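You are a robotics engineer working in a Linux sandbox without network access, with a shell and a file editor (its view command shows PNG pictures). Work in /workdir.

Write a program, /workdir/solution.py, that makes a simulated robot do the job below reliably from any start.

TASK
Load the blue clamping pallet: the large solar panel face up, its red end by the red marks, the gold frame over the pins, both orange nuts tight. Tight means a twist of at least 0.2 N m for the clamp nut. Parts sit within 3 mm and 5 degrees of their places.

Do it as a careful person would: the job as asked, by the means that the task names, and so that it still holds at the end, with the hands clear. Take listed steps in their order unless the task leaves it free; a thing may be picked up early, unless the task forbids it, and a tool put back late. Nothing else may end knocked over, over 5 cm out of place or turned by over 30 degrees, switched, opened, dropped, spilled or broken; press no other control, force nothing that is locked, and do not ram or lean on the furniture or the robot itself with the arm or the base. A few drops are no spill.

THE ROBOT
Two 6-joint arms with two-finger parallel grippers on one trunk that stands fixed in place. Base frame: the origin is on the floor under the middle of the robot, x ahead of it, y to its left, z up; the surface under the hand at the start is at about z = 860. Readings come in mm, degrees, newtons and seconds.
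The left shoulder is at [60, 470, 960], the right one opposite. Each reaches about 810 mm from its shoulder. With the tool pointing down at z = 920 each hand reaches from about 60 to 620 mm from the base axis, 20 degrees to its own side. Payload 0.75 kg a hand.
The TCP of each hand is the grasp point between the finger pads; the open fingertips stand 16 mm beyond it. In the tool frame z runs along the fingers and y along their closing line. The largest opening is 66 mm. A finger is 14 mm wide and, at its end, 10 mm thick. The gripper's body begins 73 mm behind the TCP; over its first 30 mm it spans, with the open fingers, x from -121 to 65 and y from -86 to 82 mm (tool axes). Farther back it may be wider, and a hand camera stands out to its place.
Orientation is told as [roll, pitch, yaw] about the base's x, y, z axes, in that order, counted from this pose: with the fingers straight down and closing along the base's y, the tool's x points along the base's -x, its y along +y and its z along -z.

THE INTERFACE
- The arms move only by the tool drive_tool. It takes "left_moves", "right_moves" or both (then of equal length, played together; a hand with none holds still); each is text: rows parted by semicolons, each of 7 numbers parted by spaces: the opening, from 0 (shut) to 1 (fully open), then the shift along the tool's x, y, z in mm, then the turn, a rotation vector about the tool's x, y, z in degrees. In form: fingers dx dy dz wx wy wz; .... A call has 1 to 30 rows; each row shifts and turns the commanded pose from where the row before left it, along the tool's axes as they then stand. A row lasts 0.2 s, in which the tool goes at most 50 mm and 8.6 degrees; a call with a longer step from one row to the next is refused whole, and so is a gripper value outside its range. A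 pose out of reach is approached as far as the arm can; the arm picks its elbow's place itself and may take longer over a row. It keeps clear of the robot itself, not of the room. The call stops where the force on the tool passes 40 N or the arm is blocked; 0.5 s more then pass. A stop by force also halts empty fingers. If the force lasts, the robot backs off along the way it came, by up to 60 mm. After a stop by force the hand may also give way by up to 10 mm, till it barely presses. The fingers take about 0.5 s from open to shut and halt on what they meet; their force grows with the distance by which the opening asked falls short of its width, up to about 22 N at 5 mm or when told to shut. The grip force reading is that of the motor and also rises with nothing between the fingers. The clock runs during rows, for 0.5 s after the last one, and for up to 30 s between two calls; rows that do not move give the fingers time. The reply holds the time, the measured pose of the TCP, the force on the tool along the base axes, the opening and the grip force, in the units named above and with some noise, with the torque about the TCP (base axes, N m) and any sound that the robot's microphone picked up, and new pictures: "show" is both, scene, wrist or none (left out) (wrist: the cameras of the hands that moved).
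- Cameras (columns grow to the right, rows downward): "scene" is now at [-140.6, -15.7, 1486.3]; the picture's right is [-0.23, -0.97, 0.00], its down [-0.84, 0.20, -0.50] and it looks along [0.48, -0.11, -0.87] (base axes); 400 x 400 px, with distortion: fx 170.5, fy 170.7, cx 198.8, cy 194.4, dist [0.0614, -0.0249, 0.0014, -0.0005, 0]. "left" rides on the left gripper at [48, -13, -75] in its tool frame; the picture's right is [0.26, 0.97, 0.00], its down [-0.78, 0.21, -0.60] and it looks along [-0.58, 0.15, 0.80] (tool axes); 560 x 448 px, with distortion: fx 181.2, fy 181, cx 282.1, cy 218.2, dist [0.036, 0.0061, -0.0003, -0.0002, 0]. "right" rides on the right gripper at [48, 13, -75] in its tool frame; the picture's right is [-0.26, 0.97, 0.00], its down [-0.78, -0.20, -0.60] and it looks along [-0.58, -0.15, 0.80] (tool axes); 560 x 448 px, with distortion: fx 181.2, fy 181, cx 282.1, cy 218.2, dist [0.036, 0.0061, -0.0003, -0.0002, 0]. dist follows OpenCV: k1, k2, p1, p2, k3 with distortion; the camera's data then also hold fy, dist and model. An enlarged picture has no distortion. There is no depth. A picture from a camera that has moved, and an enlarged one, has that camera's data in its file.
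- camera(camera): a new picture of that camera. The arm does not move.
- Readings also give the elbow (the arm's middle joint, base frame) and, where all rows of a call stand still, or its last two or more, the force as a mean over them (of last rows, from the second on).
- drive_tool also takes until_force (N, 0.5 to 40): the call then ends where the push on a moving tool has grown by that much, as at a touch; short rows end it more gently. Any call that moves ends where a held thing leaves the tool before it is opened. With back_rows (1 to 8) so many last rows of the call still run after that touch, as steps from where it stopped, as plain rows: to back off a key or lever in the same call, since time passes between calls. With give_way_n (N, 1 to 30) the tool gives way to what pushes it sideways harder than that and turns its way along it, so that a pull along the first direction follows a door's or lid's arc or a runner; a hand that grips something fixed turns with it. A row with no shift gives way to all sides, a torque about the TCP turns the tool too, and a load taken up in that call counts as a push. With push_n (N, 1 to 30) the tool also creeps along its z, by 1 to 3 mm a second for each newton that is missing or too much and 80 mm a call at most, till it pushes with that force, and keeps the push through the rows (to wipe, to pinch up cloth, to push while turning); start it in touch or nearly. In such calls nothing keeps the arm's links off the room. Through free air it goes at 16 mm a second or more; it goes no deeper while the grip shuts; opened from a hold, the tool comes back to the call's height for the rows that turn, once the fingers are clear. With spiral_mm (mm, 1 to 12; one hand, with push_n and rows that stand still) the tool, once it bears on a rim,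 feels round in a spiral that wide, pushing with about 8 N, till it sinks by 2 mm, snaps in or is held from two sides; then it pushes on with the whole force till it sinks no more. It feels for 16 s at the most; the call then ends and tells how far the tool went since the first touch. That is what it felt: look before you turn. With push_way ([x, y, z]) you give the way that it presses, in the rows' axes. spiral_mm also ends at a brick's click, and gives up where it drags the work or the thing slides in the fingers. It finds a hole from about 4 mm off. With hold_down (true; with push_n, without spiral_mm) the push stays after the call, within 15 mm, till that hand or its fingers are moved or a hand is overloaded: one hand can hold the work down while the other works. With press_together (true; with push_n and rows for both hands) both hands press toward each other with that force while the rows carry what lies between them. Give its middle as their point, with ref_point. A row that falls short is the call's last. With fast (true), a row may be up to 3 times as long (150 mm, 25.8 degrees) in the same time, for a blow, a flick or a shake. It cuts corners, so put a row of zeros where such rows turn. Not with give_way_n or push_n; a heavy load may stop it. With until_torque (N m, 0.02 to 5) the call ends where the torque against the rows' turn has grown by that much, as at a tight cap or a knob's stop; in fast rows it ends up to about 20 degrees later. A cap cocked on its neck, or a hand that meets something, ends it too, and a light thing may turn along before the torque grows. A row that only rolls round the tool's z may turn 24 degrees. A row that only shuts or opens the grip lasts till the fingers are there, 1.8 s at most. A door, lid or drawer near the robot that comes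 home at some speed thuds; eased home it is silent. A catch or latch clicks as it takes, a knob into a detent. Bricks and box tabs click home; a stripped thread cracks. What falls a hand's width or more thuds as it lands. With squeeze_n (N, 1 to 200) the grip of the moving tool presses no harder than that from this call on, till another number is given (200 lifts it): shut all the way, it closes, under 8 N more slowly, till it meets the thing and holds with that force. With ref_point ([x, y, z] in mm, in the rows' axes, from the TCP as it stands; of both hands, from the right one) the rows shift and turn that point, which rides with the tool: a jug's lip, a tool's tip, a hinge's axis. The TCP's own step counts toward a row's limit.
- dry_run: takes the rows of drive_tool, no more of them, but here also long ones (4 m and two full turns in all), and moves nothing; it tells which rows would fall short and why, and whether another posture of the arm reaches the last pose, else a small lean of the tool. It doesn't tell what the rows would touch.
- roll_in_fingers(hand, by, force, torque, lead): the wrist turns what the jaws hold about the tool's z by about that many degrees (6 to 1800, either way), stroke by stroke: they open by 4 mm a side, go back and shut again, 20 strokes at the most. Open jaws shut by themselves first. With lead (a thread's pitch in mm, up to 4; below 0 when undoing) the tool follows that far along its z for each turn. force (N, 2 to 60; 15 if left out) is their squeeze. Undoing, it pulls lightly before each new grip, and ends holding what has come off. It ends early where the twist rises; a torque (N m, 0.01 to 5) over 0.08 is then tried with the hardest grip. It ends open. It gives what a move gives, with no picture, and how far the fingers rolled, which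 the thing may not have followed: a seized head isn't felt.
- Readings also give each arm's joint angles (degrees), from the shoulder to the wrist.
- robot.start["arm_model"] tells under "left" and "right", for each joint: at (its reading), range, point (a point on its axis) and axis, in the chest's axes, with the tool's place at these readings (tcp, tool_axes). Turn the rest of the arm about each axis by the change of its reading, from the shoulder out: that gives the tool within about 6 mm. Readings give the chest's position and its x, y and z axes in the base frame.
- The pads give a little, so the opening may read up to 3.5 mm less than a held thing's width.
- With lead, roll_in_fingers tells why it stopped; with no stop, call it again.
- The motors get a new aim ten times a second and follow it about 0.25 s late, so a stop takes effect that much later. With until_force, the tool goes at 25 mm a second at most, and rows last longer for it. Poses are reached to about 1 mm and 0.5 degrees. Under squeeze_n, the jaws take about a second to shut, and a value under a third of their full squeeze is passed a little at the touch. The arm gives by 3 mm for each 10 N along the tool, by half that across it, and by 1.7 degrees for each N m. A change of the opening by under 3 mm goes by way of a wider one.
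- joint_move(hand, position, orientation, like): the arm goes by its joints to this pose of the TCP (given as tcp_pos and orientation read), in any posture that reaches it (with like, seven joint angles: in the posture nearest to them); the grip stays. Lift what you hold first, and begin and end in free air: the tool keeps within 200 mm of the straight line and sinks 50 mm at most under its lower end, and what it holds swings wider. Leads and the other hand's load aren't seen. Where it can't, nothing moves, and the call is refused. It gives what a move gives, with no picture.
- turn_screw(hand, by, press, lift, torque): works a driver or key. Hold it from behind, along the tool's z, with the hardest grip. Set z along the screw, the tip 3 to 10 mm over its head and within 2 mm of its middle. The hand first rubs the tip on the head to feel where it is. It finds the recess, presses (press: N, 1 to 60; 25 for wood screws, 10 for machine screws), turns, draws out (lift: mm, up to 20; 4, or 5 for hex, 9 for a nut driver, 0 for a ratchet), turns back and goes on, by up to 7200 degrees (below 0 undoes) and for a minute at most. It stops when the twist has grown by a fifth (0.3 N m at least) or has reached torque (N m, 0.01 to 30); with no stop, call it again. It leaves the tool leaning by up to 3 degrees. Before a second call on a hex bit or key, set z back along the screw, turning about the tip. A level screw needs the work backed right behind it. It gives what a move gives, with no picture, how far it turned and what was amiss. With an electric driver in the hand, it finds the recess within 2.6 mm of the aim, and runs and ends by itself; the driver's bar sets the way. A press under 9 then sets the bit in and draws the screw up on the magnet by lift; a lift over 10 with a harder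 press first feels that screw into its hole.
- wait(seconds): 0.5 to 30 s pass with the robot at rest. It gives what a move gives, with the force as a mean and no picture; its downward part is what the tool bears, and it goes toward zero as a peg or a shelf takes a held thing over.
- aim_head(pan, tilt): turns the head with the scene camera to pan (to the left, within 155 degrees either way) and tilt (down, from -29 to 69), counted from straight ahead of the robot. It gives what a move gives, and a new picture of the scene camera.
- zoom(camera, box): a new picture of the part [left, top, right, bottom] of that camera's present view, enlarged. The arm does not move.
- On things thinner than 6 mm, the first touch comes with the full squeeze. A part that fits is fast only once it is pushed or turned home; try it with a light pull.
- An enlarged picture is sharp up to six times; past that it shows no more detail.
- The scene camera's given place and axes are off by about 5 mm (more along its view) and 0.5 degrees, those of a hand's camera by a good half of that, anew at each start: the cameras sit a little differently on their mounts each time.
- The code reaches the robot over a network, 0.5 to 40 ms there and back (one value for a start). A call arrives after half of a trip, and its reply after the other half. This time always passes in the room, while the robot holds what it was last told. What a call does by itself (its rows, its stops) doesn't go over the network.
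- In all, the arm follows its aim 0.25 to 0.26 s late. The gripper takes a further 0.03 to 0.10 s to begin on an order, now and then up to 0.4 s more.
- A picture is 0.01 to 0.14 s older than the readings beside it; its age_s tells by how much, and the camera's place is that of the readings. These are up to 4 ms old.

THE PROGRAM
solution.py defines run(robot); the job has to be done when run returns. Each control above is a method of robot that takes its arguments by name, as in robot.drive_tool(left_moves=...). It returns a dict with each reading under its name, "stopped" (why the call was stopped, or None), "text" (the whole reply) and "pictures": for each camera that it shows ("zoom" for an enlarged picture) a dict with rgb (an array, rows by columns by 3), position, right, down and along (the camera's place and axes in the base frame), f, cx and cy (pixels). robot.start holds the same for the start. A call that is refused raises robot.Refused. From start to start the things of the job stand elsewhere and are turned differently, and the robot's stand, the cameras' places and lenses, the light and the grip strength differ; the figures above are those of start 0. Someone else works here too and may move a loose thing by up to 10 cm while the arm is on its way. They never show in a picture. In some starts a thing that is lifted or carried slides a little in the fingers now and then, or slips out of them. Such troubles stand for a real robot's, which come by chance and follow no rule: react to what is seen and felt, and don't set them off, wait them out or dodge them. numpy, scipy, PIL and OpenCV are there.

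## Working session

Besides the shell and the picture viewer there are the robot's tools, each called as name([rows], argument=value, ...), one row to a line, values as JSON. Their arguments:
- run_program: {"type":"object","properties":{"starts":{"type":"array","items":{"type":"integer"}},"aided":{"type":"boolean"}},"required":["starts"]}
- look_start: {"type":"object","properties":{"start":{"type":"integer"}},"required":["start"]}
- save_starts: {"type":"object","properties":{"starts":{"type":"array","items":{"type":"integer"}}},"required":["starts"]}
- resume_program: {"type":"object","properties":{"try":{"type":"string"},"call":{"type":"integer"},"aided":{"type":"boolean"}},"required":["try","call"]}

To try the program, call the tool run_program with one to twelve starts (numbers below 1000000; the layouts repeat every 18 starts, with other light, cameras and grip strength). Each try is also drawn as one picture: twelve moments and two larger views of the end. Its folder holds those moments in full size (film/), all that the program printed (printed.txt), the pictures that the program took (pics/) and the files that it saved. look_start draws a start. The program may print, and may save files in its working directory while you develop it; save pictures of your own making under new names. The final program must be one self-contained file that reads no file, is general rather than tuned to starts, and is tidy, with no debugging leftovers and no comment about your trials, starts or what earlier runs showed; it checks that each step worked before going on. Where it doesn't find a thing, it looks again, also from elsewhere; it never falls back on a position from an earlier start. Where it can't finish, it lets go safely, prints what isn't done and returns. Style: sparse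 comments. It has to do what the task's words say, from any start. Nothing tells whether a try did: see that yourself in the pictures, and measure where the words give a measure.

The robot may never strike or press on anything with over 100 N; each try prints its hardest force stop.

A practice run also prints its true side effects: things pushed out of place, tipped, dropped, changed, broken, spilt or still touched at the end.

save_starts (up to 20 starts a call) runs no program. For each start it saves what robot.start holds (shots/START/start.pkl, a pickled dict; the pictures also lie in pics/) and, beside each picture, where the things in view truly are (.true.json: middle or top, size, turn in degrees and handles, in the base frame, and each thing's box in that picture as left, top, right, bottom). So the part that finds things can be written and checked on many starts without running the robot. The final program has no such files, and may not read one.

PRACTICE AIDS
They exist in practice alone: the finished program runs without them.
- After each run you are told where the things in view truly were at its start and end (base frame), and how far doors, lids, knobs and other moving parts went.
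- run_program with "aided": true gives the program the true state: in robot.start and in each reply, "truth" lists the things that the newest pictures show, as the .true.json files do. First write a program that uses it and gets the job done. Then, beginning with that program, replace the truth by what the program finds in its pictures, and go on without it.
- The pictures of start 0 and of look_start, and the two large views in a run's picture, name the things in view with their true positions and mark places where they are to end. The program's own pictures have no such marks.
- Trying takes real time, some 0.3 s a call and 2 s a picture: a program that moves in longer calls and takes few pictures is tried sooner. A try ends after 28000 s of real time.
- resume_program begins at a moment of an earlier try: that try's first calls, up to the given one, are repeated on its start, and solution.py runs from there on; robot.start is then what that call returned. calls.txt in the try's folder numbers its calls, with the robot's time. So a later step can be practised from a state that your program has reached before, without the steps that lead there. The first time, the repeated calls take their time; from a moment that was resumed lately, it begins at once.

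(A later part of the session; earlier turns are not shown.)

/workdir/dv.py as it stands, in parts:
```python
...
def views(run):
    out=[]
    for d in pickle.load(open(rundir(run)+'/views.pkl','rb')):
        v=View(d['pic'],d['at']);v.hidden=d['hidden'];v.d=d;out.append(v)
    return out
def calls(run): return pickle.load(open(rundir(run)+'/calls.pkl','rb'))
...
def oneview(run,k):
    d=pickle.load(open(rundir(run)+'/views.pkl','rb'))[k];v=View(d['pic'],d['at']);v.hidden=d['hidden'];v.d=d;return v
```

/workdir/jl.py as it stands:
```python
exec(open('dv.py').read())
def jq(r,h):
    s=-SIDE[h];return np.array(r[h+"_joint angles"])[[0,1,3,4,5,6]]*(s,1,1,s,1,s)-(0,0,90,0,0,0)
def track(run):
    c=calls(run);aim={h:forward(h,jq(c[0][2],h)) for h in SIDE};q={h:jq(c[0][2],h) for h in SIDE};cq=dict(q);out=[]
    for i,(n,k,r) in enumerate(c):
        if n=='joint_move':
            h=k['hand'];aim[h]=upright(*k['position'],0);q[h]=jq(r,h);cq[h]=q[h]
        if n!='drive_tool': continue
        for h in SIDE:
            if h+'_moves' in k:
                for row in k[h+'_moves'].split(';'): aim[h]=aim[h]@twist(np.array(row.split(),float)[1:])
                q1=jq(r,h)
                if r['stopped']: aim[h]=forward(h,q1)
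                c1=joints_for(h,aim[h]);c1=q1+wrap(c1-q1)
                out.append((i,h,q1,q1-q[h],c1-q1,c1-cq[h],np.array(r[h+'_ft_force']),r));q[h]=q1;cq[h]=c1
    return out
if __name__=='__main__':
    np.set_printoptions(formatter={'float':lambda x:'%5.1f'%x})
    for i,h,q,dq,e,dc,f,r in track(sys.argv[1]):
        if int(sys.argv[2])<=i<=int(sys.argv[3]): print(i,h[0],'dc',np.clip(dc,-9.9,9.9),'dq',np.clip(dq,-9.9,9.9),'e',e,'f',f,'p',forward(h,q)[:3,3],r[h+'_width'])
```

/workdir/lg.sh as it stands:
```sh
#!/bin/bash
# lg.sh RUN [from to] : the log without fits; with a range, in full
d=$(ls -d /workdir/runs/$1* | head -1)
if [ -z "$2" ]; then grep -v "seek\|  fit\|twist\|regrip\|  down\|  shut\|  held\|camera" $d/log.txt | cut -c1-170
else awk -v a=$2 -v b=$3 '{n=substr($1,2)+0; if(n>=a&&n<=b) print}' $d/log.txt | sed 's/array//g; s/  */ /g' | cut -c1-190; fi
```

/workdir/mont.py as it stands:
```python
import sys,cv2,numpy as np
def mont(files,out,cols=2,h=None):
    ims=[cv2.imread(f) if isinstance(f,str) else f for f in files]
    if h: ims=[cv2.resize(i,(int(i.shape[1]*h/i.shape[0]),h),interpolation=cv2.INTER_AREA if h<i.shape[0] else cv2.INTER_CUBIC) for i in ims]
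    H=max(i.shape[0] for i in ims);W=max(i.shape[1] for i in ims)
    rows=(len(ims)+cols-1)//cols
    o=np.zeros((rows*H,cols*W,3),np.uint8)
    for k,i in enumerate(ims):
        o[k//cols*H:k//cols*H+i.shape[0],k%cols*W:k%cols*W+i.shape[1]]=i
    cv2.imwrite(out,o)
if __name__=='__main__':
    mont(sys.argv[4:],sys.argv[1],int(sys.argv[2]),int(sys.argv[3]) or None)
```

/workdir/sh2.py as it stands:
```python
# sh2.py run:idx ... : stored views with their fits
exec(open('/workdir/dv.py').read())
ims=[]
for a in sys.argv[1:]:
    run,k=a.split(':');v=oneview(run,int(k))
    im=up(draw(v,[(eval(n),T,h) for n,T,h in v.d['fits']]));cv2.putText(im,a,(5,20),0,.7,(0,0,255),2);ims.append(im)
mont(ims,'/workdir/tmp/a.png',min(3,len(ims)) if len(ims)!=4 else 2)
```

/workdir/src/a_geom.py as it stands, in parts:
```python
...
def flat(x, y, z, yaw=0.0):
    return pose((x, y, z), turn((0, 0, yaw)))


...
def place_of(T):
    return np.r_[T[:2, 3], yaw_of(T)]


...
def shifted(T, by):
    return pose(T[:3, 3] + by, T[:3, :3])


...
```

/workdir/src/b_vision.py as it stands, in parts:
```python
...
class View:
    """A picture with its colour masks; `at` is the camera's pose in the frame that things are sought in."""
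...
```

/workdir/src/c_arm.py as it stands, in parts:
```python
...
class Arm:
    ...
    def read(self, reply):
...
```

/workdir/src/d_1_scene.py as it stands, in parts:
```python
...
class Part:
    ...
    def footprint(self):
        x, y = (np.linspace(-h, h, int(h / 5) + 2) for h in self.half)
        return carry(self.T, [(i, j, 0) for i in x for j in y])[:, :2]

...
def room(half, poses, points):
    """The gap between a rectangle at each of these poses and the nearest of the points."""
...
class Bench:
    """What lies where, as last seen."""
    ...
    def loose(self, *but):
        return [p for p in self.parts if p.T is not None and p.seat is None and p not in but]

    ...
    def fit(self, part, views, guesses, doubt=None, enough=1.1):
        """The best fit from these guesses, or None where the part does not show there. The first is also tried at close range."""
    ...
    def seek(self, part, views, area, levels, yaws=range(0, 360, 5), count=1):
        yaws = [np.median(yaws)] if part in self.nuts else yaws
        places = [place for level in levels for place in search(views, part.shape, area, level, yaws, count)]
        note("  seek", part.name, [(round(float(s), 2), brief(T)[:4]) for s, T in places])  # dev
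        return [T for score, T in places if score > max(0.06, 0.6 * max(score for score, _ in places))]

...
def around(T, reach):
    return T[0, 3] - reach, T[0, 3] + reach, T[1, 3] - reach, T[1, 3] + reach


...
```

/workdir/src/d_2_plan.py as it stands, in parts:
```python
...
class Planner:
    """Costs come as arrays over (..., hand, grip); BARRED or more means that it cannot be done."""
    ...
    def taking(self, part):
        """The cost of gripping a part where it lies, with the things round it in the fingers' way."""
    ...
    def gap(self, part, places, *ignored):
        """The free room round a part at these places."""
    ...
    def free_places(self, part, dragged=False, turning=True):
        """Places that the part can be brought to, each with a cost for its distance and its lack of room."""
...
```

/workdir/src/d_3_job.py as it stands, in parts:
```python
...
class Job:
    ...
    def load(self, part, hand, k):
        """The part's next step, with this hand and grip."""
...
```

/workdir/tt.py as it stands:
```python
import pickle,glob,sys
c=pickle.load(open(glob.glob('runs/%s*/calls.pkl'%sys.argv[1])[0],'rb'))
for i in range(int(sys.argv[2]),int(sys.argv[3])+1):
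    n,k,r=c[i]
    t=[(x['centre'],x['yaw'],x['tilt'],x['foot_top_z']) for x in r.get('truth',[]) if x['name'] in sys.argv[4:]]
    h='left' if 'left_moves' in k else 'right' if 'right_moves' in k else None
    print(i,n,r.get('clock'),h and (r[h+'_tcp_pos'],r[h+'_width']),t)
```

```bash
cd /workdir && python3 sh2.py 045_start70:91 045_start70:96 045_start90:23 045_start63:121; python3 jl.py 045_start63 626 637 | cut -c1-210
```

```text
626 r dc [ -9.9  -3.6   9.9   9.9  -9.9  -9.9] dq [ -9.9  -4.6   9.9   9.9  -9.9  -9.9] e [ -0.4  -0.9   0.3   1.1   0.2  -0.9] f [-13.9 -10.8   0.6] p [463.5  41.7 946.0] 66.1
628 r dc [  0.6  -0.6   1.6   1.8  -1.6  -1.4] dq [  0.2   0.1   0.2   2.0  -0.6  -1.4] e [  0.0  -1.6   1.7   0.9  -0.7  -1.0] f [  2.8   1.9   3.5] p [461.5  46.5 948.2] 66.1
629 r dc [  0.1   0.4   1.1   0.1  -0.8  -0.3] dq [  0.1   0.0   1.7   0.5  -1.1  -0.8] e [  0.0  -1.2   1.0   0.5  -0.4  -0.5] f [  3.7   1.0   2.6] p [459.7  45.2 938.5] 66.1
630 r dc [ -0.0   1.4   0.1   0.2  -0.6  -0.7] dq [  0.0   1.0   0.4   0.5  -0.9  -1.3] e [  0.0  -0.9   0.7   0.2  -0.1   0.1] f [  2.1   0.6   4.3] p [461.0  45.4 926.3] 66.1
632 r dc [ -0.1   1.2   1.1   1.0  -0.9  -1.4] dq [  0.0   1.2   0.9   0.6  -0.8  -1.0] e [ -0.1  -0.9   0.9   0.6  -0.1  -0.4] f [  0.9   1.0   4.0] p [460.2  44.2 908.5] 66.1
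633 r dc [  0.0   0.8   0.8   1.2  -0.9  -1.9] dq [  0.0   1.2   0.2   0.7  -0.3  -1.1] e [ -0.1  -1.2   1.4   1.1  -0.7  -1.1] f [ -4.7  -4.0   3.9] p [459.4  44.2 895.4] 66.1
634 r dc [ -0.0  -2.1   0.0   0.6  -0.4  -1.0] dq [  0.0   0.0   0.4   1.0  -1.0  -1.5] e [ -0.1  -3.3   1.1   0.7  -0.1  -0.7] f [ 13.5  10.9  -3.0] p [461.1  45.4 895.2] 66.1
635 r dc [ -0.0  -0.8  -0.7  -0.3   0.6   0.4] dq [  0.0  -0.3   0.1  -0.3   0.2   0.4] e [ -0.1  -3.8   0.3   0.7   0.2  -0.6] f [  3.7   2.5  -6.8] p [460.6  44.8 897.2] 66.1
636 r dc [  0.0   2.4   0.8  -0.2  -0.5   0.3] dq [  0.0  -0.1  -0.1  -0.4   0.1   0.4] e [ -0.1  -1.3   1.2   0.9  -0.4  -0.7] f [ -2.1  -2.7   2.1] p [460.8  44.4 898.1] 66.1
637 r dc [  0.0   0.0   0.0   0.0  -0.0   0.0] dq [  0.0   0.1   0.0   0.1  -0.1   0.0] e [ -0.1  -1.4   1.2   0.8  -0.3  -0.7] f [ -7.3  -6.0   3.1] p [461.0  44.6 897.3] 66.1
```

View /workdir/tmp/a.png

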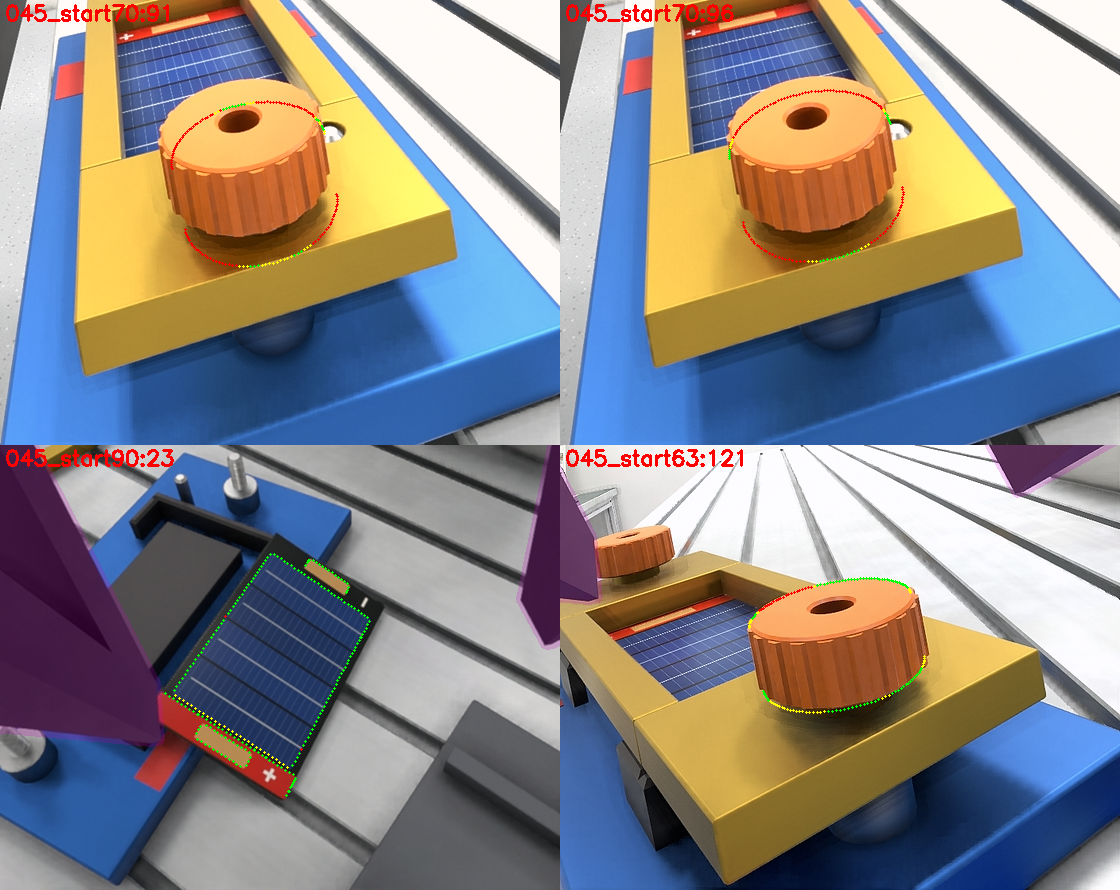

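```bash
cd /workdir && cat > tmp/p90.py <<'E'
exec(open('/workdir/dv.py').read())
def note(*a): print(*a)
np.set_printoptions(precision=1,suppress=True,linewidth=200)
b=Bench(None);p=Planner(b);b.front=239.
b.pallet.T=flat(354.9,-76,860,6.7);b.frame.T=flat(424.8,53,860,-7.6);b.nuts[0].T=flat(455,145,860);b.nuts[1].T=flat(438,196,860);b.board.T=flat(333.6,-258,860,86.75)
v=oneview('045_start90',24);b.panel.T=v.d['fits'][-1][1];print(b.panel.T)
b.right=-259-75-22
print('taking',p.taking(b.panel).min(1),p.taking(b.pallet).min(1))
g,c=p.free_places(b.panel,True,False);print(len(g),g[:20])
start=place_of(b.panel.T)
print([ (o.name,room(b.panel.half,b.panel.T[None],o.footprint())) for o in b.loose(b.panel)])
print(p.gap(b.panel,start),p.gap(b.panel,start,b.pallet))
E
python3 tmp/p90.py
```

```text
[[   1.    -0.1    0.1  364.1]
 [   0.1    0.9   -0.4 -123. ]
 [   0.     0.4    0.9  871.4]
 [   0.     0.     0.     1. ]]
taking [3161.7 1076.8] [2183.1 1079.2]
0 []
[('pallet', array([-20.2])), ('frame', array([88.4])), ('nut', array([191.2])), ('nut', array([238.8])), ('board', array([22.6]))]
-19.67364446869723 26.029865985637144
```

```bash
cd /workdir && cat >> tmp/p90.py <<'E'
for goal in [(454,-161,3),(454,-171,3),(454,-151,3),(444,-161,3),(284,-151,3)]:
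    goal=np.array(goal,float);print(goal,p.gap(b.panel,goal),[float(p.gap(b.panel,start+(goal-start)*t,b.pallet).round()) for t in np.arange(1,10)/10])
print(start)
E
python3 tmp/p90.py | tail -6
```

```text
[ 454. -161.    3.] 24.842113138961146 [23.0, 21.0, 18.0, 17.0, 14.0, 11.0, 9.0, 11.0, 19.0]
[ 454. -171.    3.] 26.851516252843204 [22.0, 20.0, 17.0, 13.0, 9.0, 5.0, 2.0, 10.0, 19.0]
[ 454. -151.    3.] 15.483797816101998 [24.0, 23.0, 21.0, 19.0, 18.0, 16.0, 14.0, 12.0, 20.0]
[ 444. -161.    3.] 17.77804051007201 [24.0, 21.0, 18.0, 16.0, 13.0, 11.0, 8.0, 5.0, 10.0]
[ 284. -151.    3.] -0.9490750414376201 [24.0, 22.0, 18.0, 17.0, 15.0, 13.0, 11.0, 9.0, 7.0]
[ 364.1 -123.     7.4]
```

```bash
cd /workdir && ./lg.sh 045_start91 395 403 | tail -4; ./lg.sh 045_start91 470 530 | grep -v "seek" | cut -c1-170; echo; ./lg.sh 045_start76 700 716; echo;  ./lg.sh 045_start68 | grep -v "run \|nut at\|TIGHT" | sed -n 1,75p | cut -c1-150
```

```text
#399 TAKE nut left 3 [ 0. 0. 5. 0. 0. 30.]
#402 seek nut [(-0.11, ([ 529.99, 288.02, -0.09, -177.78]))]
#402 fit nut 77 0 0.0 [ 564.99 275.02 -0.09 -177.78 0.08 0.03] [15. 15. 4. 0.2 0.2 0.2]
#402 TROUBLE the nut is not where it was
#470 regrip [-0.14 -0.04 1.51 0.17 0.06 -0. ]
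#477 fit pallet 97 361 0.85 [383.02 94.43 -1.29 -95.58 0.39 -0.15] [0.15 0.09 0.16 0.16 0.2 0.09]
#478 fit nut 98 135 0.94 [389.09 154.97 32.73 -95.58 0.39 -0.15] [0.13 0.14 0.31 0.2 0.2 0.2 ]
#478 nut at -60.91 -0.08 33.9 [383.02 94.43 -1.29 -95.58 0.39 -0.15] ('true', [376.0, 88.0, 878.0], -96.0) (896.0, -23.0) (900.0, -152.0)
#482 regrip [-0.09 -0.37 -0.43 0.38 0.42 -0.03]
#489 fit pallet 99 368 0.85 [380.8 98.22 -1.66 -94.72 0.1 -0.19] [0.15 0.1 0.18 0.16 0.23 0.12]
#490 fit nut 100 123 0.85 [385.65 159.18 30.96 -94.72 0.11 -0.18] [0.13 0.15 0.31 0.2 0.2 0.2 ]
#490 nut at -61.25 -0.24 32.43 [380.8 98.22 -1.66 -94.72 0.1 -0.19] ('true', [374.0, 93.0, 878.0], -95.0) (896.0, -23.0) (899.0, -113.0)
#494 regrip [-0.26 -0.82 0.72 -0.1 0.05 -0.1 ]
#496 run 2.3 0.04
#501 fit pallet 101 306 0.78 [377.98 98.45 -1.37 -94.12 -0.02 -0.3 ] [5. 0.11 0.21 0.16 0.26 0.14]
#502 fit nut 102 125 0.87 [382.82 164.18 30.29 -94.12 -0.01 -0.29] [0.16 0.16 0.34 0.2 0.2 0.2 ]
#502 nut at -66.07 0.11 31.32 [377.98 98.45 -1.37 -94.12 -0.02 -0.3 ] ('true', [372.0, 98.0, 878.0], -94.0) (896.0, -23.0) (898.0, -71.0)
#502 TROUBLE the nut is not on its stud
#510 fit pallet 102 849 0.91 [364.25 97.8 0.75 -93.73 -0.12 -0.1 ] [0.34 0.75 0.89 0.26 0.42 0.34]
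#510 fit nut 102 268 0.93 [368.12 158.7 32.6 -93.73 -0.13 -0.1 ] [0.6 1.46 1.78 0.2 0.2 0.2 ]
#510 fit board 102 359 0.82 [ 446.77 -184.35 0.76 64.33 -1.57 1. ] [0.32 0.88 0.98 0.23 0.38 0.33]
#512 fit pallet 103 591 0.99 [378.7 103.19 -0.85 -94.07 -0.15 -0.11] [0.14 0.19 0.23 0.23 0.27 0.14]
#513 fit pallet 104 615 0.98 [379.05 104.31 -0.55 -93.81 0.03 -0.28] [0.09 0.13 0.16 0.16 0.17 0.09]
#513 USE left [-0.01 -0.59 1.13 1.38 -2.6 -1.36] [0.33 0.24 0.36 0.12 0.21 0.41] [379.16 104.06 -0.29 -93.82 0.01 -0.23]
#513 TAKE nut left 30 [ 0. 0. 5. 0. 0. -60.]
#515 fit nut 105 144 1.0 [383.51 163.74 32.85 -93.82 0.01 -0.23] [0.15 0.15 0.4 0.2 0.2 0.2 ]
#516 fit nut 106 144 1.0 [383.5 163.71 33.24 -93.82 0. -0.22] [0.14 0.14 0.38 0.2 0.2 0.2 ]
#522 fit nut 107 144 1.0 [383.01 164.15 32.19 -93.82 0. -0.22] [0.12 0.13 0.32 0.2 0.2 0.2 ]
#528 down [-0.59 -0.61 0.5 -0. 0.02 -0.09] [-0.4 2.1 4.3]
#530 shut 23.8 [ 3.5 -4. 1.7] [-0.89 -0.15 2.05 -0.14 0.15 0.08]

#702 BRACE left [-0.2 0.05 0.99 -0.04 -0.05 -0.13] [ 1.3 -1.3 0.4]
#703 straddle 23.8
#704 TAKE nut right 0 [0. 0. 5. 0. 0. 0.]
#706 seek nut [(0.85, ([440.95, -94.34, 29.25, -96.25]))]
#706 fit nut 125 125 0.87 [440.91 -94.73 31.38 -96.25 0.01 0.38] [0.15 0.08 0.36 0.2 0.2 0.2 ]
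#707 fit nut 126 115 0.8 [441. -95.42 31.72 -96.25 0.02 0.38] [0.14 0.07 0.34 0.2 0.2 0.2 ]
#708 fit nut 127 116 0.81 [441.12 -95.63 32.23 -96.25 0.02 0.38] [0.15 0.07 0.32 0.2 0.2 0.2 ]
#715 seek nut [(-0.29, ([447.12, -89.63, 32.23, -96.25]))]
#715 fit nut 128 0 0.0 [441.12 -95.63 32.23 -96.25 0.02 0.38] [15. 15. 4. 0.2 0.2 0.2]
#715 TROUBLE the nut is not where it was

#10 front 233.0
#16 USE right [ 0.02 -0.7   0.65  2.53  0.8  -1.49] [0.31 0.45 0.81 0.18 0.44 0.49] [378.05  43.4   -0.34 106.24  -0.4   -0.04]
#20 TAKE panel right 167 [  0.     0.     2.39   0.   -20.     0.  ]
#41   stands 0.0
#42 stopped right stopped in row 30 (right hand): the held thing left the tool; the commanded pose is now the measured one [380.56  12.4  915.23] [12.
#42 TROUBLE the right arm was stopped: stopped in row 30 (right hand): the held thing left the tool; the commanded pose is now the measured one
#53 USE right [ 0.02 -0.7   0.65  2.53  0.8  -1.49] [0.31 0.45 0.81 0.19 0.44 0.49] [377.74  42.25   1.21 106.01   0.18   0.34]
#63 USE left [-0.    0.41 -0.53  2.83  0.62  0.83] [0.3  0.44 0.72 0.28 0.45 0.49] [395.27  40.83   0.27 105.7   -0.11   0.14]
#63 TAKE panel left 237 [  8.     0.     1.22  15.69  -0.   179.32]
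#91   stands 0.0
#93   off [ 2.65  2.46 32.87  0.44 -0.58 -0.15] [ 7.2 -9.5 -0.7]
#98   off [ 0.48  0.82 14.96  0.24 -0.23 -0.25] [-6.1  6.7  0.7]
#102   off [ 0.27 -0.07  6.64  0.21  0.02  0.03] [ 2.8 -5.   3.2]
#106   off [-0.14 -0.58  0.95 -0.13  0.14 -0.01] [-5.   5.9  9.5]
#110   SEATED panel [-0.66 -0.54  1.08 -0.15 -0.    0.02]
#110 TAKE frame left 19 [  0.    0.    1.5   0.    0.  180. ]
#112   FLIP frame
#142   off [ 1.62 -0.6  29.91  0.28 -0.39 -0.21] [-13.5  19.2  -5.5]
#144   off [-0.26 -0.83 26.18  0.04 -0.12  0.21] [ 14.5 -19.    1.8]
#147   off [ 0.79  0.14 20.15  0.17 -0.08  0.08] [ 12.6 -17.6  -0.2]
#151   off [ 0.73 -0.19  4.63  0.29 -4.08  0.3 ] [  9.5 -13.   10.3]
#153   off [-0.28 -0.31 15.24  0.37 -3.92  0.3 ] [  7.3 -10.7   1.3]
#159   off [ 0.61  0.57  5.06 -0.49 -4.35  0.32] [ 5.5 -6.5 11. ]
#161   off [ 0.73  0.69  8.13 -0.5  -4.82  0.2 ] [ 0.   1.1 -7. ]
#168   off [ 0.62 -0.14  5.54 -1.18 -4.62  0.38] [  6.2 -10.7  13.4]
#170   off [-0.27 -0.25 11.12 -1.07 -4.97  0.27] [-1.2  2.  -7.5]
#177   off [ 0.89 -0.22  5.4  -1.02 -4.73  0.39] [  6.6 -11.3  14.6]
#179   off [ 0.62 -0.2  10.86 -1.19 -4.6   0.32] [ 0.5  1.9 -8. ]
#188   off [ 0.27 -0.31  4.87 -0.55 -4.86  0.26] [ 5.2 -6.2 14. ]
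#190   off [ 0.21  0.21 13.07 -0.68 -4.79  0.36] [ 6.1 -6.2 -4.7]
#198   off [ 0.02 -0.34  4.62 -0.51 -4.92  0.17] [ 3.9 -4.3 12.4]
#200   off [ 0.45  0.39 12.71 -0.71 -4.87  0.27] [ 3.7 -2.5 -5.2]
#208   off [ 2.34  0.22  5.7  -0.11 -3.6  -0.03] [ 2.4 -4.   8.7]
#210   off [ 2.72  0.54 13.26 -0.46 -3.36  0.03] [ 0.7 -0.3 -7.2]
#210 TROUBLE the frame does not go into its place
#210 LAY [338.   226.87   1.32 106.37  -0.    -0.  ]
#232   FLIP frame
#235 USE left [-0.    0.5  -0.33  2.79  0.36  0.86] [0.31 0.44 0.71 0.2  0.38 0.47] [395.63  47.24   0.81 106.62   0.21   0.09]
#238 TAKE frame left 19 [  0.    0.    1.5   0.    0.  180. ]
#258 stopped left stopped in row 5 (left hand): the held thing left the tool; the commanded pose is now the measured one [338.75 228.54 926.56] [ 1.  
#258 TROUBLE the left arm was stopped: stopped in row 5 (left hand): the held thing left the tool; the commanded pose is now the measured one
#266   FLIP frame
#269 USE left [-0.    0.26 -0.03  2.8   0.28  0.91] [0.32 0.22 0.32 0.14 0.18 0.46] [393.52  47.96   0.62 106.5    0.47  -0.04]
#272 TAKE frame left 19 [  0.    0.    1.5   0.    0.  180. ]
#297 stopped left stopped in row 22 (left hand): the held thing left the tool; the commanded pose is now the measured one [374.73  96.82 922.95] [ 10.
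#297 TROUBLE the left arm was stopped: stopped in row 22 (left hand): the held thing left the tool; the commanded pose is now the measured one
#308 USE left [0.   0.15 0.01 2.72 0.3  0.95] [0.33 0.18 0.25 0.13 0.15 0.47] [394.68  48.54   1.26 106.73   0.16   0.03]
#311 TAKE frame left 20 [  0.     0.     2.72  15.69  -0.   179.32]
#335 stopped left stopped in row 11 (left hand): the held thing left the tool; the commanded pose is now the measured one [386.66  71.39 925.65] [ 10.
#335 TROUBLE the left arm was stopped: stopped in row 11 (left hand): the held thing left the tool; the commanded pose is now the measured one
#346 USE left [0.   0.15 0.01 2.72 0.3  0.95] [0.33 0.18 0.25 0.13 0.15 0.47] [393.85  48.23   1.53 106.63   0.28   0.21]
#349 TAKE frame left 19 [  0.    0.    1.5   0.    0.  180. ]
#375   off [ 2.65  1.04 31.28  0.21 -0.54  0.05] [-12.   15.6  -5.4]
#379   off [ 0.35  0.1  25.26  0.14 -0.15 -0.05] [ 10.4 -12.8  -1.5]
#384   off [ 0.81 -0.46 20.49  0.11 -0.15 -0.11] [ 7.4 -9.8  2.7]
#391   off [-0.32 -0.29  0.68 -0.39  0.04  0.2 ] [ 3.6 -5.7 12.1]
#395   SEATED frame [-0.4  -0.35  0.95 -0.89 -0.05  0.2 ]
#395 PLAN nut [   7.26 1419.98]
#395 SHIFT pallet left 15 [394.26  47.41 106.41] [358.    96.87  76.41]
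#395 TAKE pallet left 15 [ 35.   0.  12.   0.   0. 180.]
#422 TAKE nut left 3 [ 0.  0.  5.  0.  0. 30.]
#451   off [-2.47  0.5   8.28  1.44 -0.06 -0.19] [ 9.9 -9.   0.2]
#453   off [-2.65  0.77  8.23  1.46 -0.03 -0.05] [ 9.9 -9.   0.2]
#458   off [ 0.39 -0.95  4.43 -0.37  0.17 -0.11] [ 2.7 -1.2  3.1]
#477   off [ 1.05  0.86 -1.53  0.4   0.38  0.48] [ 6.5 -6.9 10.3]
#576 TAKE nut left 3 [ 0.  0.  5.  0.  0. 30.]
#606   off [-1.03 -0.14 18.4   0.83  0.24 -0.1 ] [-8.4 13.4 -3.2]
#609   off [-0.71 -0.04 11.03  0.64 -0.03 -0.07] [ 10.  -16.4   1.3]
#615   off [ 0.12  0.44  3.8  -0.09 -0.04 -0.01] [ 6.4 -9.2  2.5]
#624   off [ 0.29  0.95 -1.56 -0.1  -0.38 -0.23] [  7.  -10.1  11.7]
#728 USE right [ 0.02 -0.7   0.64  2.52  0.92 -1.49] [0.31 0.44 0.8  0.16 0.42 0.5 ] [331.61  99.25   0.17  75.09  -0.09  -0.2 ]
#747   BRACE right [-1.01  0.06  0.64 -0.19  0.12  0.01] [-2.2 -2.3 -0.1]
#748   straddle 23.5
#749 TAKE nut left 27 [  0.   0.   5.  -0.  -0. -90.]
#784   straddle 23.5
```

```bash
cd /workdir && python3 sh2.py 045_start76:127 045_start76:128 045_start91:101 045_start91:77; python3 jl.py 045_start76 708 716 | cut -c1-200; python3 tt.py 045_start76 707 715 "clamp nut" "clamping pallet" | cut -c1-330
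```

```text
709 r dc [ -0.4  -1.7   2.7   0.2  -1.6  -0.5] dq [  0.0   0.4   1.1   0.2  -0.9   0.2] e [ -0.1  -1.7  -0.8  -0.0   0.3  -0.2] f [ 11.3  11.5   1.4] p [440.5 -101.6 915.5] 37.8
710 r dc [  0.0   0.0   0.0   0.0  -0.0   0.0] dq [  0.0   0.0   0.1   0.0  -0.1   0.0] e [ -0.1  -1.7  -0.9  -0.0   0.4  -0.2] f [ 10.6  10.8   1.9] p [440.4 -101.7 915.0] 37.8
711 r dc [  0.0   0.4   1.2   0.2  -1.0   0.2] dq [  0.0   0.0   1.2   0.2  -1.1  -0.2] e [ -0.1  -1.3  -1.0  -0.0   0.6   0.2] f [  8.3   9.0   2.7] p [439.0 -102.1 908.7] 37.8
712 r dc [ -0.0   0.0   0.0  -0.0   0.0  -9.9] dq [ -0.2   0.0  -0.3   0.0   0.2  -9.9] e [  0.1  -1.3  -0.7  -0.0   0.4  -0.7] f [  3.6   2.2   0.7] p [440.7 -103.0 910.3] 37.6
713 r dc [  0.0   0.0   0.0   0.0   0.0   5.0] dq [  0.0  -0.1   0.0   0.0   0.1   4.0] e [  0.1  -1.2  -0.7  -0.0   0.3   0.3] f [ -2.8  -3.3  -1.1] p [440.5 -103.2 911.2] 37.4
714 r dc [  0.0  -0.0  -0.0   0.0  -0.0   5.0] dq [  0.0   0.1  -0.1   0.0   0.2   4.7] e [  0.1  -1.3  -0.6  -0.0   0.1   0.6] f [  5.3   4.7   2.4] p [440.3 -103.4 910.8] 37.4
716 r dc [ -0.2   0.0   0.8   0.2  -0.6  -0.6] dq [  0.0   0.0   0.9   0.0  -0.8   0.2] e [ -0.1  -1.3  -0.7   0.2   0.3  -0.2] f [  8.6   8.4   2.5] p [439.5 -104.2 906.2] 37.4
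707 zoom None None [([453.0, -38.0, 878.0], -97.0, 0, [860.0, 896.0]), ([446.0, -99.0, 896.0], 159.0, 0, [889.0, 903.0]), ([460.0, 22.0, 896.0], -84.0, 0, [889.0, 903.0])]
708 zoom None None [([453.0, -38.0, 878.0], -97.0, 0, [860.0, 896.0]), ([446.0, -99.0, 896.0], 159.0, 0, [889.0, 903.0]), ([460.0, 22.0, 896.0], -84.0, 0, [889.0, 903.0])]
709 drive_tool 756.4 ([440.1, -102.4, 914.9], 37.8) [([453.0, -38.0, 878.0], -97.0, 0, [860.0, 896.0]), ([446.0, -99.0, 896.0], 159.0, 0, [889.0, 903.0]), ([460.0, 22.0, 896.0], -84.0, 0, [889.0, 903.0])]
710 drive_tool 757.5 ([439.9, -102.8, 914.5], 37.8) [([453.0, -38.0, 878.0], -97.0, 0, [860.0, 896.0]), ([446.0, -99.0, 896.0], 159.0, 0, [889.0, 903.0]), ([460.0, 22.0, 896.0], -84.0, 0, [889.0, 903.0])]
711 drive_tool 758.2 ([439.1, -101.3, 909.4], 37.8) [([453.0, -38.0, 878.0], -97.0, 0, [860.0, 896.0]), ([446.0, -99.0, 896.0], 159.0, 0, [889.0, 903.0]), ([460.0, 22.0, 896.0], -84.0, 0, [889.0, 903.0])]
712 drive_tool 760.1 ([441.3, -102.9, 911.3], 37.6) [([437.0, -45.0, 878.0], -109.0, 0, [860.0, 896.0]), ([417.0, -103.0, 896.0], 147.0, 0, [889.0, 903.0]), ([456.0, 13.0, 896.0], -96.0, 0, [889.0, 903.0])]
713 drive_tool 760.9 ([440.9, -103.3, 911.3], 37.4) [([437.0, -45.0, 878.0], -109.0, 0, [860.0, 896.0]), ([417.0, -103.0, 896.0], 147.0, 0, [889.0, 903.0]), ([456.0, 12.0, 896.0], -96.0, 0, [889.0, 903.0])]
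714 drive_tool 761.6 ([439.1, -103.2, 911.0], 37.4) [([437.0, -45.0, 878.0], -109.0, 0, [860.0, 896.0]), ([417.0, -103.0, 896.0], 147.0, 0, [889.0, 903.0]), ([456.0, 12.0, 896.0], -96.0, 0, [889.0, 903.0])]
715 zoom None None [([437.0, -45.0, 878.0], -109.0, 0, [860.0, 896.0]), ([417.0, -103.0, 896.0], 147.0, 0, [889.0, 903.0]), ([456.0, 12.0, 896.0], -96.0, 0, [889.0, 903.0])]
```

View /workdir/tmp/a.png

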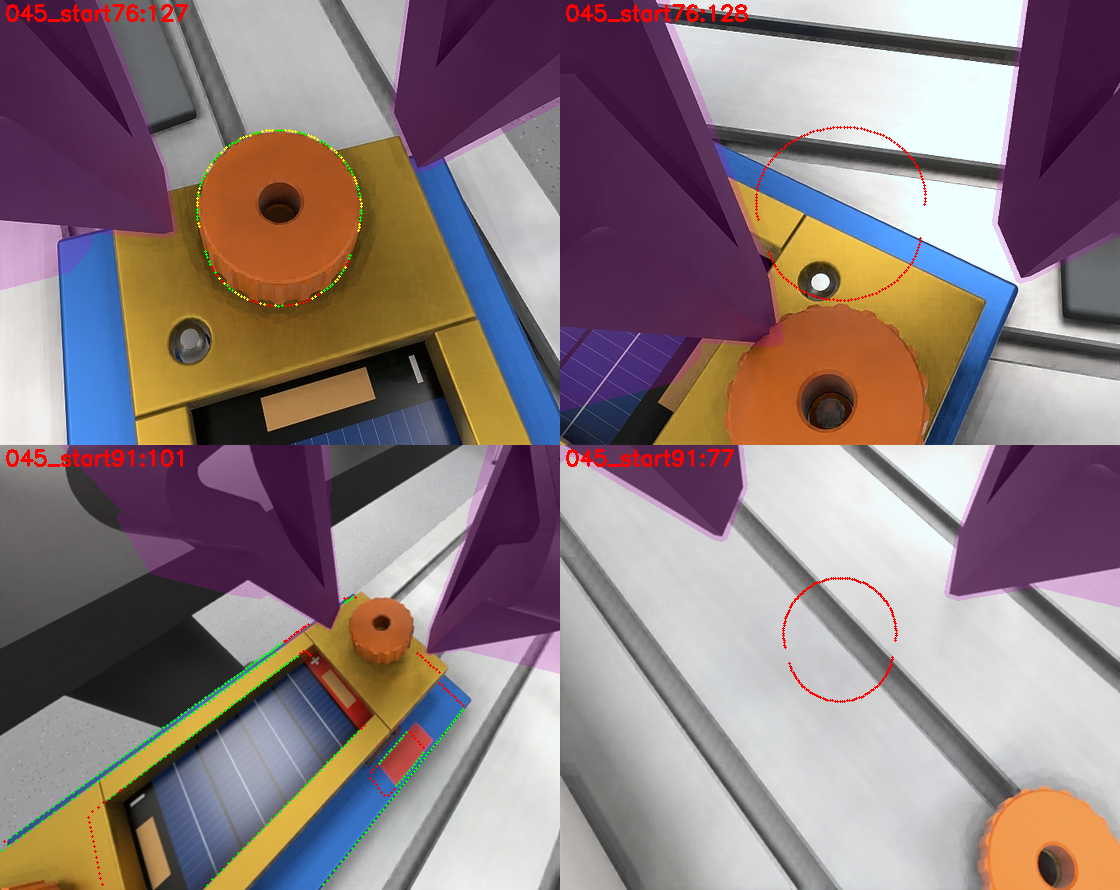

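```bash
cd /workdir && cat jl.py; python3 jl.py 045_start76 684 712 | grep " r " | cut -c1-200;  python3 - <<'E'
import pickle
c=pickle.load(open('/workdir/runs/045_start76/calls.pkl','rb'))
for i in (704,705,709): print(i,c[i][0],len(c[i][1].get('right_moves','').split(';')),c[i][2]['text'][:400].replace('\n',' | '))
E
grep -n "USE right" runs/045_start76/log.txt | tail -2
```

```text
exec(open('dv.py').read())
def jq(r,h):
    s=-SIDE[h];return np.array(r[h+"_joint angles"])[[0,1,3,4,5,6]]*(s,1,1,s,1,s)-(0,0,90,0,0,0)
def track(run):
    c=calls(run);aim={h:forward(h,jq(c[0][2],h)) for h in SIDE};q={h:jq(c[0][2],h) for h in SIDE};cq=dict(q);out=[]
    for i,(n,k,r) in enumerate(c):
        if n=='joint_move':
            h=k['hand'];aim[h]=upright(*k['position'],0);q[h]=jq(r,h);cq[h]=q[h]
        if n!='drive_tool': continue
        for h in SIDE:
            if h+'_moves' in k:
                for row in k[h+'_moves'].split(';'): aim[h]=aim[h]@twist(np.array(row.split(),float)[1:])
                q1=jq(r,h)
                if r['stopped']: aim[h]=forward(h,q1)
                c1=joints_for(h,aim[h]);c1=q1+wrap(c1-q1)
                out.append((i,h,q1,q1-q[h],c1-q1,c1-cq[h],np.array(r[h+'_ft_force']),r));q[h]=q1;cq[h]=c1
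    return out
if __name__=='__main__':
    np.set_printoptions(formatter={'float':lambda x:'%5.1f'%x})
    for i,h,q,dq,e,dc,f,r in track(sys.argv[1]):
        if int(sys.argv[2])<=i<=int(sys.argv[3]): print(i,h[0],'dc',np.clip(dc,-9.9,9.9),'dq',np.clip(dq,-9.9,9.9),'e',e,'f',f,'p',forward(h,q)[:3,3],r[h+'_width'])
685 r dc [ -9.9  -9.9   9.9  -0.3   3.3  -9.9] dq [ -9.9  -9.9   9.9  -0.2   2.7  -9.9] e [ -0.0  -1.5   0.3  -0.0   0.2   0.2] f [  8.5   1.2   4.4] p [305.4 -442.2 1074.0] 65.6
705 r dc [  9.9   9.9  -9.9  -0.0  -8.2   9.9] dq [  9.9   9.9  -9.9   0.0  -9.0   9.9] e [  0.3   0.4  -2.4  -0.0   1.0   0.5] f [-12.1 -12.7  -2.6] p [442.2 -100.9 924.9] 37.8
709 r dc [ -0.4  -1.7   2.7   0.2  -1.6  -0.5] dq [  0.0   0.4   1.1   0.2  -0.9   0.2] e [ -0.1  -1.7  -0.8  -0.0   0.3  -0.2] f [ 11.3  11.5   1.4] p [440.5 -101.6 915.5] 37.8
710 r dc [  0.0   0.0   0.0   0.0  -0.0   0.0] dq [  0.0   0.0   0.1   0.0  -0.1   0.0] e [ -0.1  -1.7  -0.9  -0.0   0.4  -0.2] f [ 10.6  10.8   1.9] p [440.4 -101.7 915.0] 37.8
711 r dc [  0.0   0.4   1.2   0.2  -1.0   0.2] dq [  0.0   0.0   1.2   0.2  -1.1  -0.2] e [ -0.1  -1.3  -1.0  -0.0   0.6   0.2] f [  8.3   9.0   2.7] p [439.0 -102.1 908.7] 37.8
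712 r dc [ -0.0   0.0   0.0  -0.0   0.0  -9.9] dq [ -0.2   0.0  -0.3   0.0   0.2  -9.9] e [  0.1  -1.3  -0.7  -0.0   0.4  -0.7] f [  3.6   2.2   0.7] p [440.7 -103.0 910.3] 37.6
704 drive_tool 1 clock: 751.3 | left_tcp_pos: [465.2, 31.5, 911.4] | left_orientation: [-4.9, -53.6, -90.8] | left_ft_force: [1.5, -0.5, 0.0] | left_mean force: [1.7, -1.05, 0.47] | left_wrist_torque: [0.0, -0.03, 0.04] | left_width: 28.7 | left_gripper_force: 0.0 | left_joint angles: [33.3, 39.0, 0.0, 76.0, 61.9, 54.8, -93.5] | left_elbow: [257.4, 340.1, 1154.8] | right_tcp_pos: [301.1, -443.7, 1073.4] | right_orientation: [-0.9, -0.3
705 drive_tool 18 clock: 755.5 | left_tcp_pos: [464.9, 31.3, 910.4] | left_orientation: [-4.9, -53.6, -90.7] | left_ft_force: [2.0, -1.1, -0.1] | left_wrist_torque: [0.05, -0.01, 0.04] | left_width: 28.7 | left_gripper_force: 0.1 | left_joint angles: [33.3, 39.0, 0.0, 76.0, 61.9, 54.8, -93.5] | left_elbow: [257.4, 340.1, 1154.8] | right_tcp_pos: [441.2, -100.2, 925.6] | right_orientation: [0.9, 0.0, -98.8] | right_ft_force: [-12.1, -12.
709 drive_tool 1 clock: 756.4 | left_tcp_pos: [464.8, 31.3, 910.4] | left_orientation: [-4.9, -53.6, -90.7] | left_ft_force: [1.0, -0.4, 0.5] | left_wrist_torque: [0.0, 0.0, 0.02] | left_width: 28.7 | left_gripper_force: 0.0 | left_joint angles: [33.3, 39.0, 0.0, 76.0, 61.9, 54.8, -93.5] | left_elbow: [257.4, 340.1, 1154.8] | right_tcp_pos: [440.1, -102.4, 914.9] | right_orientation: [0.4, -0.5, -98.9] | right_ft_force: [11.3, 11.5, 1.
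400:#730 USE right [-0.01  0.   -0.26  0.83  1.34 -2.71] [0.33 0.41 0.7  0.13 0.34 0.33] [ 430.11  -42.18    0.18 -108.49   -0.29    0.14]
452:#837 USE right [-0.01  0.04 -0.44  0.86  1.51 -2.74] [0.33 0.42 0.69 0.13 0.33 0.34] [ 430.33  -39.71   -0.29 -110.92   -0.48   -0.16]
```

```bash
cd /workdir && cat > tmp/nr.py <<'E'
exec(open('/workdir/dv.py').read())
def note(*a): pass
np.set_printoptions(precision=1,suppress=True,linewidth=200)
b=Bench(None);nut=b.nuts[0];rng=np.random.default_rng(0)
def ring(v,T,steps):
    return [shifted(T,v.at[:3,:2]@(i,j)) for i in steps for j in steps]
res={}
for d in sorted(glob.glob('runs/04[45]*'))[::1]:
    if not any(s in d for s in ('70','63','66','84','92')): continue
    D=pickle.load(open(d+'/views.pkl','rb'));n=0
    for k,dd in enumerate(D):
        if -dd['tool'][2,2]>0.72 or n>5: continue
        for nm,T,h in dd['fits']:
            if nm!='NUT': continue
            v=View(dd['pic'],dd['at']);v.hidden=h;T=flat(T[0,3],T[1,3],889)
            F=b.fit(nut,[v],ring(v,T,(-12,-8,-4,0,4,8,12)))
            if F is None: print('none',d,k);continue
            n+=1
            for t in range(2):
                G=shifted(F.T,rng.normal(size=3)*(7,7,2.5));S=b.seek(nut,[v],around(G,20),[G[2,3]],[0])
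                for name,gs in (('now',lambda:[G]+S),('ring6',lambda:[G]+[g for s in S for g in ring(v,s,(0,-6,6))]),('col',lambda:[G]+[shifted(s,v.at[:3,1]*j) for s in S for j in (0,-5,5,10)])):
                    t0=time.time();f=b.fit(nut,[v],gs());e=np.linalg.norm(f.T[:3,3]-F.T[:3,3]) if f else 99
                    res.setdefault(name,[]).append((e,time.time()-t0,F.share))
                    if name=='now' and e>3 and S: print(d[5:],k,round(F.share,2),'search off in cam',v.at[:3,:3].T@(F.T[:3,3]-S[0][:3,3]))
for n,r in res.items():
    r=np.array(r);print(n,len(r),(r[:,0]>3).sum(),(r[:,0]>6).sum(),r[:,1].mean())
E
python3 tmp/nr.py
```

```text
none runs/044_start63 117
044_start63 123 0.45 search off in cam [-1.   2.8 17.3]
044_start66 92 0.97 search off in cam [-2.4 -3.8 19. ]
none runs/044_start66 104
044_start70 96 0.49 search off in cam [-0.8 -3.9 16.7]
044_start70 96 0.49 search off in cam [-0.6 -1.7 14.2]
044_start70 97 0.44 search off in cam [-2.6  0.6 12.8]
044_start70 97 0.44 search off in cam [ 0.6  3.1 10.6]
044_start70 102 0.47 search off in cam [ 0.4 -0.9 14.6]
044_start70 102 0.47 search off in cam [  5.4  -6.9 -31.6]
044_start70 103 0.43 search off in cam [-0.2  1.8 14.9]
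044_start70 108 0.5 search off in cam [0.9 3.6 6.2]
044_start70 108 0.5 search off in cam [ 0.6 -1.8 15.9]
none runs/044_start84 92
none runs/044_start84 98
none runs/044_start84 104
none runs/044_start84 110
none runs/044_start84 116
045_start63 106 0.41 search off in cam [-0.   2.9 18.5]
045_start63 106 0.41 search off in cam [-0.2  4.3 12.9]
045_start63 121 0.73 search off in cam [-24.6   0.5  -6.7]
045_start63 126 0.67 search off in cam [-0.  -2.  13.7]
none runs/045_start70 91
none runs/045_start70 96
045_start70 101 0.38 search off in cam [-0.1  0.  11.6]
045_start70 101 0.38 search off in cam [-0.2 -2.8 17.7]
none runs/045_start70 106
none runs/045_start70 111
none runs/045_start70 116
none runs/045_start70 121
none runs/045_start70 126
none runs/045_start70 131
none runs/045_start70 136
none runs/045_start70 141
none runs/045_start70 146
now 78 17 16 0.036249072123796515
ring6 78 11 11 0.13804370623368484
col 78 12 11 0.08066266010969113
```

```bash
cd /workdir && cat > tmp/bp.py <<'E'
import glob,re,numpy as np
np.set_printoptions(precision=1,suppress=True,linewidth=200)
def nums(s): return np.array([float(x) for x in re.findall(r'-?\d+\.?\d*',s)])
out=[]
for d in sorted(glob.glob('runs/04[45]*')):
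    L=open(d+'/log.txt').read().split('\n');row=[]
    for i,l in enumerate(L):
        if 'BRACE' in l:
            u=[k for k in range(i) if ' USE ' in L[k]][-1];P=nums(L[u].split('[')[-1])
            fs=[(nums(x.split('[')[1]),float(x.split('[')[0].split()[-1])) for x in L[u:i] if 'fit nut' in x]
            if len(fs)<2 or fs[-1][1]<0.8: continue
            f=fs[-1][0];a=np.radians(P[3]);ax=np.array([np.cos(a),np.sin(a)]);dlt=f[:2]-P[:2];s=np.sign(dlt@ax)
            row.append(np.r_[s*(dlt@ax)-61.4,s*(dlt@[-ax[1],ax[0]]),f[2]-P[2]-29])
    out+=row;print(d[5:],*row)
out=np.array(out);print(out.mean(0),out.std(0),np.abs(out).max(0))
E
python3 tmp/bp.py
```

```text
044_start63 [-0.1 -1.4 -4. ] [-3.5 -1.3 -2.1]
044_start66 [ 1.2 -0.3 -0.5] [ 0.2 -0.1 -0.4] [-1.  -1.9  0. ] [-1.   1.3 -1.1] [-1.3  1.5 -1.7]
044_start67 [-3.3  0.1 -2.3] [-1.8 -0.2 -0.7]
044_start68 [-2.4  2.7 -0.4] [-2.4  3.3 -1.1]
044_start70
044_start71 [ 3.6  1.2 -2.8] [ 2.6  1.3 -2.6] [-2.2  1.1 -2.7]
044_start73 [-0.1 -1.5  0.3] [-0.6 -2.   0.4] [-1.3 -1.3 -0. ] [-5.2  0.9 -0.1]
044_start76 [-1.9 -1.7 -0.3]
044_start80 [-0.9 -3.2  0.2] [-2.7  0.5  1.1] [-2.2  0.5  1.3] [-5.  -3.  -3.2]
044_start81 [-5.1 -1.2 -1.2] [-5.2 -1.  -1.5]
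044_start84 [-0.5 -0.9 -0.5] [-1.9 -0.3 -1.1] [-2.  -0.5 -0.6] [-1.9  0.2  0.6] [-1.8 -0.1 -0.2]
044_start85 [-1.8 -1.8 -0.4] [-1.8 -0.  -1.4]
045_start100 [-2.  -1.8  0.6] [-2.9 -1.6  0.4]
045_start63 [-4.1 -0.6 -1.9]
045_start66 [-0.1 -1.6 -0.8] [-1.   1.8 -2.6]
045_start68 [ 1.1  0.3 -1.8] [-3.8  4.  -2.8]
045_start70
045_start76 [-5.1 -0.1  0.3] [-5.   0.  -1.8]
045_start90
045_start91 [-3.2  1.3 -2.3]
045_start92
045_start93 [-3. -1. -2.]
045_start95 [-2.4  0.2 -2.8] [-1.3  0.2  0.6]
045_start97 [-1.9  1.4 -2.7] [-0.9 -3.5 -0.6]
[-1.9 -0.2 -1. ] [1.9 1.6 1.3] [5.2 4.  4. ]
```

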